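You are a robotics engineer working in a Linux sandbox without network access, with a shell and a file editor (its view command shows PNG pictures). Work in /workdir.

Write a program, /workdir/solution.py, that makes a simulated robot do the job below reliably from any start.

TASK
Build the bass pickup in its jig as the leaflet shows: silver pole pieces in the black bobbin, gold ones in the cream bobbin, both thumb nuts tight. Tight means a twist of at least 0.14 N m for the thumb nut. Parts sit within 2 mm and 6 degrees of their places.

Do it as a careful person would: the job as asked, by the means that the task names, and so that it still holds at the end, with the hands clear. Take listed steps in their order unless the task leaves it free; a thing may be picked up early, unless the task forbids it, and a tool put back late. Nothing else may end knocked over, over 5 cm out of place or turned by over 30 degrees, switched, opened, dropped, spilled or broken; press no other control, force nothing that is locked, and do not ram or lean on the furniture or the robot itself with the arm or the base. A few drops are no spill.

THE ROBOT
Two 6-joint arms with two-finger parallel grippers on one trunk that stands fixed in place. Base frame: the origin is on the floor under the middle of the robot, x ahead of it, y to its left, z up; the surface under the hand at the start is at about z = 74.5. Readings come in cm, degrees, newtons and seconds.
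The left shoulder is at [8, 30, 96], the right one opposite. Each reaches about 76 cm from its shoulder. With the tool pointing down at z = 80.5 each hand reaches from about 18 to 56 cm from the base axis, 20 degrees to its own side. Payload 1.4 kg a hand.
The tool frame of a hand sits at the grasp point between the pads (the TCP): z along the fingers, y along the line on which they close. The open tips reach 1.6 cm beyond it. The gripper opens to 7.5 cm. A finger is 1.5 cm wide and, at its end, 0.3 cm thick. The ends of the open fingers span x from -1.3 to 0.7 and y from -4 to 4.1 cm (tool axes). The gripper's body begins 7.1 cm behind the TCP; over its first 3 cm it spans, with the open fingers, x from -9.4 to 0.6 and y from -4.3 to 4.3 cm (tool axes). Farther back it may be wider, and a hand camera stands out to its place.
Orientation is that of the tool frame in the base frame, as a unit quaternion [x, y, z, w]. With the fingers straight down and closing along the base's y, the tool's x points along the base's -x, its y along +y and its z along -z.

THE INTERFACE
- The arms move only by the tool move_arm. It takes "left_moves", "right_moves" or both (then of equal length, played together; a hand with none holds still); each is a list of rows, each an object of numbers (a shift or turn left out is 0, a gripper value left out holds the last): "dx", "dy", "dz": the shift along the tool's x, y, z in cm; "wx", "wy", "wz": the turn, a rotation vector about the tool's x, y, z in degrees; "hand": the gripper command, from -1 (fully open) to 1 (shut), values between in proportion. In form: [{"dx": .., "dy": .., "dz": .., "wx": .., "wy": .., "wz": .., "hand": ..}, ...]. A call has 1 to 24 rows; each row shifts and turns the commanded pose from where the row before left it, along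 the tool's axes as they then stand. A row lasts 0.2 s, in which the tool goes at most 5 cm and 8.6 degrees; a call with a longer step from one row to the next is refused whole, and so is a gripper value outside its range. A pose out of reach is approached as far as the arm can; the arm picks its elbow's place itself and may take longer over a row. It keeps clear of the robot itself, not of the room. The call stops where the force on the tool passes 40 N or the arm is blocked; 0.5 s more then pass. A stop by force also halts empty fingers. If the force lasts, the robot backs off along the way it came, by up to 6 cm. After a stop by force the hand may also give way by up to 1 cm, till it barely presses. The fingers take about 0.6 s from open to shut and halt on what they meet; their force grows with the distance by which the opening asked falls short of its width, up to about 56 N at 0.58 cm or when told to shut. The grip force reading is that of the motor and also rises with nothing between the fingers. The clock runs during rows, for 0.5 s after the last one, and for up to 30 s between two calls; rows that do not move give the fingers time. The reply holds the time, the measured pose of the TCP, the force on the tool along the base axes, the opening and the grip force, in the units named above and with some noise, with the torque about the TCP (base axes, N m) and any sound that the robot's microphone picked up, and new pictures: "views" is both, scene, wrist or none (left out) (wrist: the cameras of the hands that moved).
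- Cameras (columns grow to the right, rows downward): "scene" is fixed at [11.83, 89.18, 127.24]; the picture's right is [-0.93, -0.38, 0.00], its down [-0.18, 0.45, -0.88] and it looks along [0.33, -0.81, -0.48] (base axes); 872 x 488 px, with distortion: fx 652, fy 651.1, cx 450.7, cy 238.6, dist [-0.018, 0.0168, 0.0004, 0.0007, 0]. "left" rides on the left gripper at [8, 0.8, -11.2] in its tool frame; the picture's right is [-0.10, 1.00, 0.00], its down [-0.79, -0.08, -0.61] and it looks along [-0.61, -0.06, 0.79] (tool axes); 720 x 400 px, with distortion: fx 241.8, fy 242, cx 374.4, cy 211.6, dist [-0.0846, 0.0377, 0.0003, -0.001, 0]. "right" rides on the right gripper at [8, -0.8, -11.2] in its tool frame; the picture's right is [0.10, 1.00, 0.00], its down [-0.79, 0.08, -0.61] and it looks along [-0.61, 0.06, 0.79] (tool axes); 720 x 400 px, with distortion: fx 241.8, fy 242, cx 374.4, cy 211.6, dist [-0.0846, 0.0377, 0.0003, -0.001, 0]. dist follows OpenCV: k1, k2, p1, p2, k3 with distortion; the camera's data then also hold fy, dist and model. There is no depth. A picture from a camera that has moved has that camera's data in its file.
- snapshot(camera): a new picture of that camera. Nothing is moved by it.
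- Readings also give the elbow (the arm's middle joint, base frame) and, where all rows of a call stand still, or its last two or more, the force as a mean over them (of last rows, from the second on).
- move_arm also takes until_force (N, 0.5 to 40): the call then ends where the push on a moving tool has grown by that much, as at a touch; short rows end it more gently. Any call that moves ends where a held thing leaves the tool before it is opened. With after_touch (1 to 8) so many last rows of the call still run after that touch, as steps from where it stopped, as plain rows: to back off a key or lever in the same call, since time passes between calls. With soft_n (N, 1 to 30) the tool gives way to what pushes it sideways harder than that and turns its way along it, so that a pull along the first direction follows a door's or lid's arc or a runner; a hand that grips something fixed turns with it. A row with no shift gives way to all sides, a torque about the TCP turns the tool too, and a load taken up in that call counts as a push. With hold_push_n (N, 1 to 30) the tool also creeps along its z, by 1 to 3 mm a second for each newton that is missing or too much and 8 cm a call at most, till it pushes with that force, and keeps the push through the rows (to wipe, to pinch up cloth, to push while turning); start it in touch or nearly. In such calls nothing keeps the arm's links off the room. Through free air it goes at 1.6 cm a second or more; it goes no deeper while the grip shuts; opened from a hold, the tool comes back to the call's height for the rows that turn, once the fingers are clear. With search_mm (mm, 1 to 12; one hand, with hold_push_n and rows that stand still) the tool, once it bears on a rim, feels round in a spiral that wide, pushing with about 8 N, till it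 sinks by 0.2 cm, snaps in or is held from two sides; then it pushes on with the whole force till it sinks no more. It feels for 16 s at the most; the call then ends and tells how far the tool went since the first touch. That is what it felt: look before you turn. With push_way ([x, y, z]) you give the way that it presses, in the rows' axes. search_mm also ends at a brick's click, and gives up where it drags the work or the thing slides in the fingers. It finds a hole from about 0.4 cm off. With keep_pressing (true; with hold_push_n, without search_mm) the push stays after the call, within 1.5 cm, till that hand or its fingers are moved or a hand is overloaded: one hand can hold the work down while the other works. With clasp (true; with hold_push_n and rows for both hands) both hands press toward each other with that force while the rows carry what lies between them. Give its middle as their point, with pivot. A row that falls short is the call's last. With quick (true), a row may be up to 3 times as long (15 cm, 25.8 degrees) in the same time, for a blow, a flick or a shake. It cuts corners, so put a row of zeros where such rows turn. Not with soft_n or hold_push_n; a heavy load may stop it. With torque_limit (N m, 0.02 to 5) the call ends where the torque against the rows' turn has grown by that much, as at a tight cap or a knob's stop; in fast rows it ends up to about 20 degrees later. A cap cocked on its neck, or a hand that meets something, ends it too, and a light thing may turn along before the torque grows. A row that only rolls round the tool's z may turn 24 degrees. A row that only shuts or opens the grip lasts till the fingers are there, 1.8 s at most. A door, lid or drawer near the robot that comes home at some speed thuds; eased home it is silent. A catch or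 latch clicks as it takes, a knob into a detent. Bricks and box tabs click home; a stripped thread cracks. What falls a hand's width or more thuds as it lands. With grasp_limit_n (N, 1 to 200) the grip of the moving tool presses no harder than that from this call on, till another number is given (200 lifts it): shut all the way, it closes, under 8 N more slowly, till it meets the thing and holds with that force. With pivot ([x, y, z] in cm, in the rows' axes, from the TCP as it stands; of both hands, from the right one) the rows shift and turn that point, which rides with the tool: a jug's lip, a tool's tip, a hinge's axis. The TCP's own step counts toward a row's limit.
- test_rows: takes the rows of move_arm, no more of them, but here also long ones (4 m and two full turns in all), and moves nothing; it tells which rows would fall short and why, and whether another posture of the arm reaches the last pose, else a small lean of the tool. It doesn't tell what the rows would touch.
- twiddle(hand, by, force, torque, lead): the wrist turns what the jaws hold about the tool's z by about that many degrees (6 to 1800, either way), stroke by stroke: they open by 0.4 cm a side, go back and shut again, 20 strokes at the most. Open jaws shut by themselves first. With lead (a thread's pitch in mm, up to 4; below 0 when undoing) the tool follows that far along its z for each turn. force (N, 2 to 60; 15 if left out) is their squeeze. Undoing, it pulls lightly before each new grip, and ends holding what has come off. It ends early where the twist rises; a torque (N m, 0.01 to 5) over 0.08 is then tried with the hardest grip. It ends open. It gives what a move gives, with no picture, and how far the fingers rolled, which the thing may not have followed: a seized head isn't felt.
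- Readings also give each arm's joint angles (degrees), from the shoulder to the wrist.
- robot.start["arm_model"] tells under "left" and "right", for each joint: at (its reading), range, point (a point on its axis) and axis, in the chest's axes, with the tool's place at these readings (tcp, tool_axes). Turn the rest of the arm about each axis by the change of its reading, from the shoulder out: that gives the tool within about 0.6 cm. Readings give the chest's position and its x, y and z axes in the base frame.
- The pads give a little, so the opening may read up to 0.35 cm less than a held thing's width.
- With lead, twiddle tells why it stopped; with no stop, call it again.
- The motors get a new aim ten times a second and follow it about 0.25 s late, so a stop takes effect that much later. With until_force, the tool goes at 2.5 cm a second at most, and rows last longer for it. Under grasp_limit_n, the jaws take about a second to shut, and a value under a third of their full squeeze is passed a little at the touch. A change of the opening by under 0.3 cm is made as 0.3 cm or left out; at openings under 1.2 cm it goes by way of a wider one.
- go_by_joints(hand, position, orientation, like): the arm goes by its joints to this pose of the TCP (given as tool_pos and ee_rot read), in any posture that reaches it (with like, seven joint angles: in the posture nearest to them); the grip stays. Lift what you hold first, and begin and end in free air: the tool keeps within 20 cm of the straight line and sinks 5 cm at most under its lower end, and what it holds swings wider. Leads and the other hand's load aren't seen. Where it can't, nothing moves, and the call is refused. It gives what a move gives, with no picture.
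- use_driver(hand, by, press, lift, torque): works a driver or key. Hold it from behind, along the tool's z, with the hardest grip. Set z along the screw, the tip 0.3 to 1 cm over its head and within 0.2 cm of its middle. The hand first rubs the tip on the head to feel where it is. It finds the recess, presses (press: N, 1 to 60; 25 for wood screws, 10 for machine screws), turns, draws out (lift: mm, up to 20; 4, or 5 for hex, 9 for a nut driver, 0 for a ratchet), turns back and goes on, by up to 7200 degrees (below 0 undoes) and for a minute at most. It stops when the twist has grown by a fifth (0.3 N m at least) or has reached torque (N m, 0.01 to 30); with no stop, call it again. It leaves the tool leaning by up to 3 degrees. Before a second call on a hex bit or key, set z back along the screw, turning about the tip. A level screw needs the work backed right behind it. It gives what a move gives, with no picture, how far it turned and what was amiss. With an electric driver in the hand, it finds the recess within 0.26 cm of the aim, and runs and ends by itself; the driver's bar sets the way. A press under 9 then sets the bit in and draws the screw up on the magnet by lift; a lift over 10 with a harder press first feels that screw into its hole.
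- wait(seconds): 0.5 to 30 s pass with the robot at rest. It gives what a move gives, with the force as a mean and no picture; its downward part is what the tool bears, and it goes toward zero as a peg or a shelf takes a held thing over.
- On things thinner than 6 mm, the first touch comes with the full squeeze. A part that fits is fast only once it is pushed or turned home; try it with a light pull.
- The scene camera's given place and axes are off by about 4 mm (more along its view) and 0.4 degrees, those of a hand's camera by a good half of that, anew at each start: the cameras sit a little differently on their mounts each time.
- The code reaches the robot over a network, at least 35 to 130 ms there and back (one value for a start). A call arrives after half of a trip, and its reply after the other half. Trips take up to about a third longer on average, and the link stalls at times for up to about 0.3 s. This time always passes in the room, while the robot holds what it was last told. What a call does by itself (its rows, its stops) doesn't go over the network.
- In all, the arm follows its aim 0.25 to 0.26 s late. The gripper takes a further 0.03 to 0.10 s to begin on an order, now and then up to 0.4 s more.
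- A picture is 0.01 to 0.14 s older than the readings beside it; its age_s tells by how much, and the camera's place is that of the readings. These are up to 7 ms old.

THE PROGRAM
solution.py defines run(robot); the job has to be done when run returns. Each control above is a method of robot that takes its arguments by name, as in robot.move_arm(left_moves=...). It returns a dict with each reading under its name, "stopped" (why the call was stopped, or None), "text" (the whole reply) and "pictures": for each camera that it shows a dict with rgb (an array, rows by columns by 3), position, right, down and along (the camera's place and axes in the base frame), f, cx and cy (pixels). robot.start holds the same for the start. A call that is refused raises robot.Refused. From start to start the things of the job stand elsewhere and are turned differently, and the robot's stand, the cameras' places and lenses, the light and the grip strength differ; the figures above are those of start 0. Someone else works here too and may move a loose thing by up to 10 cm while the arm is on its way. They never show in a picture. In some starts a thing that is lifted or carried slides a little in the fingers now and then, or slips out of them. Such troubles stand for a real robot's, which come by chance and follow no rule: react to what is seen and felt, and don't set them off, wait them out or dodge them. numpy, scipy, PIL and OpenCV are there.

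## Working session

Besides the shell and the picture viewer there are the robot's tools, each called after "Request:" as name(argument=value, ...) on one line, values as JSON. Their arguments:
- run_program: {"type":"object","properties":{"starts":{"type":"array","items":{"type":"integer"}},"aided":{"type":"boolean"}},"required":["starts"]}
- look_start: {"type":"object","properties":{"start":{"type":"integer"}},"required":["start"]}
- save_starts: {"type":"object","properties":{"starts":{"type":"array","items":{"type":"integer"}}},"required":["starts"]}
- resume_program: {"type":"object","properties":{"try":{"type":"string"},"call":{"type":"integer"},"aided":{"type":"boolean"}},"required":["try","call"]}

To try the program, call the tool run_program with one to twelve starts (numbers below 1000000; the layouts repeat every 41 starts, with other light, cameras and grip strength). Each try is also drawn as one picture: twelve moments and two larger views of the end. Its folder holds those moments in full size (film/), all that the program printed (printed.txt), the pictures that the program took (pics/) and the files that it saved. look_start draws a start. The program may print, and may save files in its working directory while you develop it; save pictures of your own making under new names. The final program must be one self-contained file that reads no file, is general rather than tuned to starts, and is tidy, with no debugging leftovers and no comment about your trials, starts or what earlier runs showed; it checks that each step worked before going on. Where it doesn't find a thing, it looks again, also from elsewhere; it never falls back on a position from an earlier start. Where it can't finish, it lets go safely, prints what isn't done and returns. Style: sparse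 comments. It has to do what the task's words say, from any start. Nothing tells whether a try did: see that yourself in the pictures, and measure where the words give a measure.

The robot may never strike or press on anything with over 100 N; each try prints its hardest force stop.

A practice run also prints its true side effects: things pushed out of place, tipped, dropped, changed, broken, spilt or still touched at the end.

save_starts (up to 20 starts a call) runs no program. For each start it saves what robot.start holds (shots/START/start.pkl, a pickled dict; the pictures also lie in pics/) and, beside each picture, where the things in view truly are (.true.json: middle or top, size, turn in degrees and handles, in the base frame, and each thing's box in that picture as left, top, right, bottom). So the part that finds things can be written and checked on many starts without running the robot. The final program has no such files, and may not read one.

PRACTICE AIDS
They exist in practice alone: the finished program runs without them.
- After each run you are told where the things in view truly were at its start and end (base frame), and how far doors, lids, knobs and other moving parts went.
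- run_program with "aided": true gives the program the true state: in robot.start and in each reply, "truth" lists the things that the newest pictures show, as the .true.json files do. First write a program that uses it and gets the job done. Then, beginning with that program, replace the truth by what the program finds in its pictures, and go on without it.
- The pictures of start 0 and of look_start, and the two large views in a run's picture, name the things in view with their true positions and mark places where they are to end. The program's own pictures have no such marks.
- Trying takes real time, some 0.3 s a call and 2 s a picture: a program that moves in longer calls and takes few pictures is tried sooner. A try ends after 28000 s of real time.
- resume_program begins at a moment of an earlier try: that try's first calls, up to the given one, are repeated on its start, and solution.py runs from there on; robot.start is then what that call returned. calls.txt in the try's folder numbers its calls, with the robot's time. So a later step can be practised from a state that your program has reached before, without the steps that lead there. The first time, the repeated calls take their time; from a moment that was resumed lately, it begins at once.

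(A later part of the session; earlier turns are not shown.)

Request:
run_program(starts=[300,302,303,323], aided=true)

```text
start 300: the program ran to its end; ended at 419 s after 221 calls; force stops 0; side effects: none; picture: runs/074_start300/film.png
truly, at the start (base frame, cm): wound bobbin middle [35.5, 7.9, 76.0], turned -180.0 degrees; pole piece middle [37.9, 30.4, 75.6], turned 84.0 degrees; pole piece middle [35.1, -11.7, 75.6], turned -88.0 degrees; pole piece middle [47.7, 29.9, 75.6], turned 33.0 degrees; pole piece middle [43.3, 29.0, 75.6], turned -176.0 degrees; wound bobbin middle [62.3, 4.8, 76.0], turned 105.0 degrees; pole piece middle [42.1, -13.7, 76.5], turned 110.0 degrees; pole piece middle [38.5, -33.5, 76.5], turned 81.0 degrees; pole piece middle [35.3, -28.0, 75.6], turned -33.0 degrees; pole piece middle [42.5, 5.5, 76.5], turned 33.0 degrees; bass pickup cover middle [53.3, -22.4, 76.4], turned 86.0 degrees; thumb nut middle [46.5, -27.6, 76.4], turned 23.0 degrees; thumb nut middle [38.5, -37.4, 75.8], turned -59.0 degrees; pickup baseplate middle [49.5, -5.0, 78.2], turned -90.0 degrees; pickup kit board middle [49.5, -5.0, 76.1], turned -90.0 degrees; yellow band t-shirt middle [51.2, 45.8, 78.0], its own corners (two of the hem, then the upper outer ends) [[55.4, 48.4, 74.6], [51.5, 44.7, 74.6], [39.9, 48.5, 74.6], [48.2, 49.4, 74.6]], the middle of its top edge [48.0, 47.9, 80.3], 16% lying open
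truly, at the end (base frame, cm): wound bobbin middle [35.5, 7.9, 76.0], turned -180.0 degrees; pole piece middle [37.9, 30.4, 75.6], turned 84.0 degrees; pole piece middle [35.1, -11.7, 75.6], turned -88.0 degrees; pole piece middle [47.7, 29.9, 75.6], turned 33.0 degrees; pole piece middle [43.3, 29.0, 75.6], turned -176.0 degrees; wound bobbin middle [62.3, 4.8, 76.0], turned 105.0 degrees; pole piece middle [42.1, -13.7, 76.5], turned 110.0 degrees; pole piece middle [38.5, -33.5, 76.5], turned 81.0 degrees; pole piece middle [35.3, -28.0, 75.6], turned -33.0 degrees; pole piece middle [42.5, 5.5, 76.5], turned 33.0 degrees; bass pickup cover middle [48.3, -47.2, 75.5], turned 23.0 degrees; thumb nut middle [52.6, -28.2, 76.4], turned -160.0 degrees; thumb nut middle [38.4, -37.4, 75.8], turned -74.0 degrees; yellow band t-shirt middle [51.2, 45.8, 78.0], its own corners (two of the hem, then the upper outer ends) [[55.4, 48.4, 74.6], [51.5, 44.7, 74.6], [39.9, 48.5, 74.6], [48.2, 49.4, 74.6]], the middle of its top edge [48.0, 47.9, 80.3], 16% lying open
truly, parts that move: piano eighth octave c key slides from 0 (shut) to 10 (open) mm: -0 at the start, -0 to -0 on the way, -0 at the end; piano seventh octave b key slides from 0 (shut) to 10 (open) mm: -0 at the start, -0 to -0 on the way, -0 at the end; piano seventh octave a key slides from 0 (shut) to 10 (open) mm: -0 at the start, -0 to -0 on the way, -0 at the end; piano seventh octave g key slides from 0 (shut) to 10 (open) mm: -0 at the start, -0 to -0 on the way, -0 at the end; piano seventh octave f key slides from 0 (shut) to 10 (open) mm: -0 at the start, -0 to -0 on the way, -0 at the end

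start 302: the program ran to its end; ended at 467 s after 235 calls; force stops 0; side effects: none; picture: runs/074_start302/film.png
truly, at the start (base frame, cm): wound bobbin middle [47.7, 34.8, 75.6], turned 134.0 degrees; pole piece middle [38.3, 7.9, 75.6], turned -97.0 degrees; pole piece middle [50.8, -25.2, 76.5], turned 144.0 degrees; pole piece middle [45.4, 22.5, 75.6], turned -5.0 degrees; pole piece middle [49.2, 12.9, 76.5], turned -48.0 degrees; wound bobbin middle [65.4, 11.6, 76.0], turned 164.0 degrees; pole piece middle [46.3, -33.2, 75.0], turned 2.0 degrees; pole piece middle [46.6, -25.7, 76.5], turned 76.0 degrees; pole piece middle [49.9, -16.6, 76.5], turned -25.0 degrees; pole piece middle [56.8, 34.8, 75.6], turned -52.0 degrees; bass pickup cover middle [68.4, -9.1, 76.4], turned -71.0 degrees; thumb nut middle [46.9, -2.7, 76.5], turned -161.0 degrees; thumb nut middle [48.8, -35.6, 75.5], turned 107.0 degrees; pickup baseplate middle [59.5, 0.0, 78.2], turned -90.0 degrees; pickup kit board middle [59.5, 0.0, 76.1], turned -90.0 degrees
truly, at the end (base frame, cm): wound bobbin middle [47.7, 34.8, 75.6], turned 134.0 degrees; pole piece middle [38.3, 7.9, 75.6], turned -97.0 degrees; pole piece middle [50.8, -25.2, 76.5], turned 144.0 degrees; pole piece middle [45.4, 22.5, 75.6], turned -5.0 degrees; pole piece middle [49.2, 12.9, 76.5], turned -48.0 degrees; wound bobbin middle [65.4, 11.6, 76.0], turned 164.0 degrees; pole piece middle [46.3, -33.2, 75.0], turned 2.0 degrees; pole piece middle [46.6, -25.7, 76.5], turned 76.0 degrees; pole piece middle [49.9, -16.6, 76.5], turned -25.0 degrees; pole piece middle [56.8, 34.8, 75.6], turned -52.0 degrees; bass pickup cover middle [37.2, -44.1, 75.5], turned -91.0 degrees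; thumb nut middle [37.4, -9.8, 75.5], turned -79.0 degrees; thumb nut middle [48.8, -35.6, 75.5], turned 107.0 degrees; yellow band t-shirt middle [61.2, 50.8, 78.0], its own corners (two of the hem, then the upper outer ends) [[65.4, 53.5, 74.6], [61.4, 49.8, 74.6], [49.9, 53.5, 74.6], [58.2, 54.4, 74.6]], the middle of its top edge [58.0, 52.9, 80.3], 16% lying open
truly, parts that move: piano eighth octave c key slides from 0 (shut) to 10 (open) mm: -0 at the start, -0 to -0 on the way, -0 at the end; piano seventh octave b key slides from 0 (shut) to 10 (open) mm: -0 at the start, -0 to -0 on the way, -0 at the end; piano seventh octave a key slides from 0 (shut) to 10 (open) mm: -0 at the start, -0 to -0 on the way, -0 at the end; piano seventh octave a sharp key slides from 0 (shut) to 10 (open) mm: -0 at the start, -0 to -0 on the way, -0 at the end

start 303: the program ran to its end; ended at 400 s after 212 calls; force stops 0; side effects: none; picture: runs/074_start303/film.png
truly, at the start (base frame, cm): wound bobbin middle [39.4, 8.3, 75.8], turned 132.0 degrees; pole piece middle [41.7, 27.6, 76.5], turned -90.0 degrees; pole piece middle [47.2, -32.3, 75.0], turned 176.0 degrees; pole piece middle [40.8, 39.2, 75.6], turned 171.0 degrees; pole piece middle [44.5, 34.5, 75.6], turned 107.0 degrees; wound bobbin middle [66.9, 6.2, 76.0], turned -20.0 degrees; pole piece middle [45.8, -16.2, 76.5], turned 30.0 degrees; pole piece middle [45.0, -7.8, 76.5], turned 136.0 degrees; pole piece middle [42.1, -26.7, 76.5], turned -146.0 degrees; pole piece middle [56.5, 10.4, 76.5], turned -122.0 degrees; bass pickup cover middle [62.0, -20.0, 76.4], turned -95.0 degrees; thumb nut middle [54.1, -22.5, 76.5], turned 119.0 degrees; thumb nut middle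 [52.0, -28.7, 76.5], turned -4.0 degrees; pickup baseplate middle [54.5, 0.0, 78.2], turned -90.0 degrees; pickup kit board middle [54.5, 0.0, 76.1], turned -90.0 degrees
truly, at the end (base frame, cm): wound bobbin middle [39.4, 8.3, 75.8], turned 132.0 degrees; pole piece middle [41.7, 27.6, 76.5], turned -90.0 degrees; pole piece middle [47.2, -32.3, 75.0], turned 176.0 degrees; pole piece middle [40.8, 39.2, 75.6], turned 171.0 degrees; pole piece middle [44.5, 34.5, 75.6], turned 107.0 degrees; wound bobbin middle [66.9, 6.2, 76.0], turned -20.0 degrees; pole piece middle [45.8, -16.2, 76.5], turned 30.0 degrees; pole piece middle [45.0, -7.8, 76.5], turned 136.0 degrees; pole piece middle [42.1, -26.7, 76.5], turned -146.0 degrees; pole piece middle [56.5, 10.4, 76.5], turned -122.0 degrees; bass pickup cover middle [36.1, -47.6, 75.5], turned -157.0 degrees; thumb nut middle [53.9, -22.7, 76.5], turned -151.0 degrees; thumb nut middle [34.4, -35.6, 75.5], turned 45.0 degrees; yellow band t-shirt middle [56.2, 50.8, 78.0], its own corners (two of the hem, then the upper outer ends) [[60.4, 53.4, 74.6], [56.5, 49.7, 74.6], [44.9, 53.5, 74.6], [53.2, 54.4, 74.6]], the middle of its top edge [53.0, 52.9, 80.3], 16% lying open
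truly, parts that move: piano eighth octave c key slides from 0 (shut) to 10 (open) mm: -0 at the start, -0 to -0 on the way, -0 at the end; piano seventh octave b key slides from 0 (shut) to 10 (open) mm: -0 at the start, -0 to -0 on the way, -0 at the end; piano seventh octave a key slides from 0 (shut) to 10 (open) mm: -0 at the start, -0 to -0 on the way, -0 at the end; piano seventh octave a sharp key slides from 0 (shut) to 10 (open) mm: -0 at the start, -0 to -0 on the way, -0 at the end

start 323: the program ran to its end; ended at 370 s after 195 calls; force stops 0; side effects: none; picture: runs/074_start323/film.png
truly, at the start (base frame, cm): wound bobbin middle [67.0, -18.9, 76.0], turned -142.0 degrees; pole piece middle [72.0, -2.8, 75.6], turned 163.0 degrees; pole piece middle [25.8, -41.1, 76.5], turned 105.0 degrees; pole piece middle [47.5, -20.1, 76.5], turned -105.0 degrees; pole piece middle [60.0, -9.5, 76.5], turned 168.0 degrees; wound bobbin middle [68.2, -33.6, 76.0], turned 78.0 degrees; pole piece middle [30.0, -35.9, 76.5], turned -147.0 degrees; pole piece middle [26.5, -37.4, 75.6], turned -53.0 degrees; pole piece middle [24.0, -47.5, 75.6], turned -61.0 degrees; pole piece middle [67.9, 0.1, 75.6], turned -18.0 degrees; bass pickup cover middle [49.9, -50.1, 76.4], turned -168.0 degrees; thumb nut middle [33.6, -48.3, 76.5], turned 27.0 degrees; thumb nut middle [23.0, -54.2, 75.5], turned 143.0 degrees; pickup baseplate middle [52.7, -31.5, 78.2], turned -135.0 degrees; pickup kit board middle [52.7, -31.5, 76.1], turned -135.0 degrees
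truly, at the end (base frame, cm): wound bobbin middle [67.0, -18.9, 76.0], turned -142.0 degrees; pole piece middle [72.0, -2.8, 75.6], turned 163.0 degrees; pole piece middle [25.8, -41.1, 76.5], turned 105.0 degrees; pole piece middle [47.5, -20.1, 76.5], turned -105.0 degrees; pole piece middle [60.0, -9.5, 76.5], turned 168.0 degrees; wound bobbin middle [68.2, -33.6, 76.0], turned 78.0 degrees; pole piece middle [30.0, -35.9, 76.5], turned -147.0 degrees; pole piece middle [26.5, -37.4, 75.6], turned -53.0 degrees; pole piece middle [24.0, -47.5, 75.6], turned -61.0 degrees; pole piece middle [67.9, 0.1, 75.6], turned -18.0 degrees; bass pickup cover middle [39.2, -2.6, 75.5], turned 145.0 degrees; thumb nut middle [33.8, -48.5, 76.5], turned -43.0 degrees; thumb nut middle [42.5, -45.8, 76.4], turned 92.0 degrees; pickup baseplate middle [52.7, -31.5, 78.2], turned -135.0 degrees; pickup kit board middle [52.7, -31.5, 76.1], turned -135.0 degrees
truly, parts that move: piano eighth octave c key slides from 0 (shut) to 10 (open) mm: -0 at the start, -0 to -0 on the way, -0 at the end; piano seventh octave a key slides from 0 (shut) to 10 (open) mm: -0 at the start, -0 to -0 on the way, -0 at the end; piano seventh octave b key slides from 0 (shut) to 10 (open) mm: -0 at the start, -0 to -0 on the way, -0 at the end
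```

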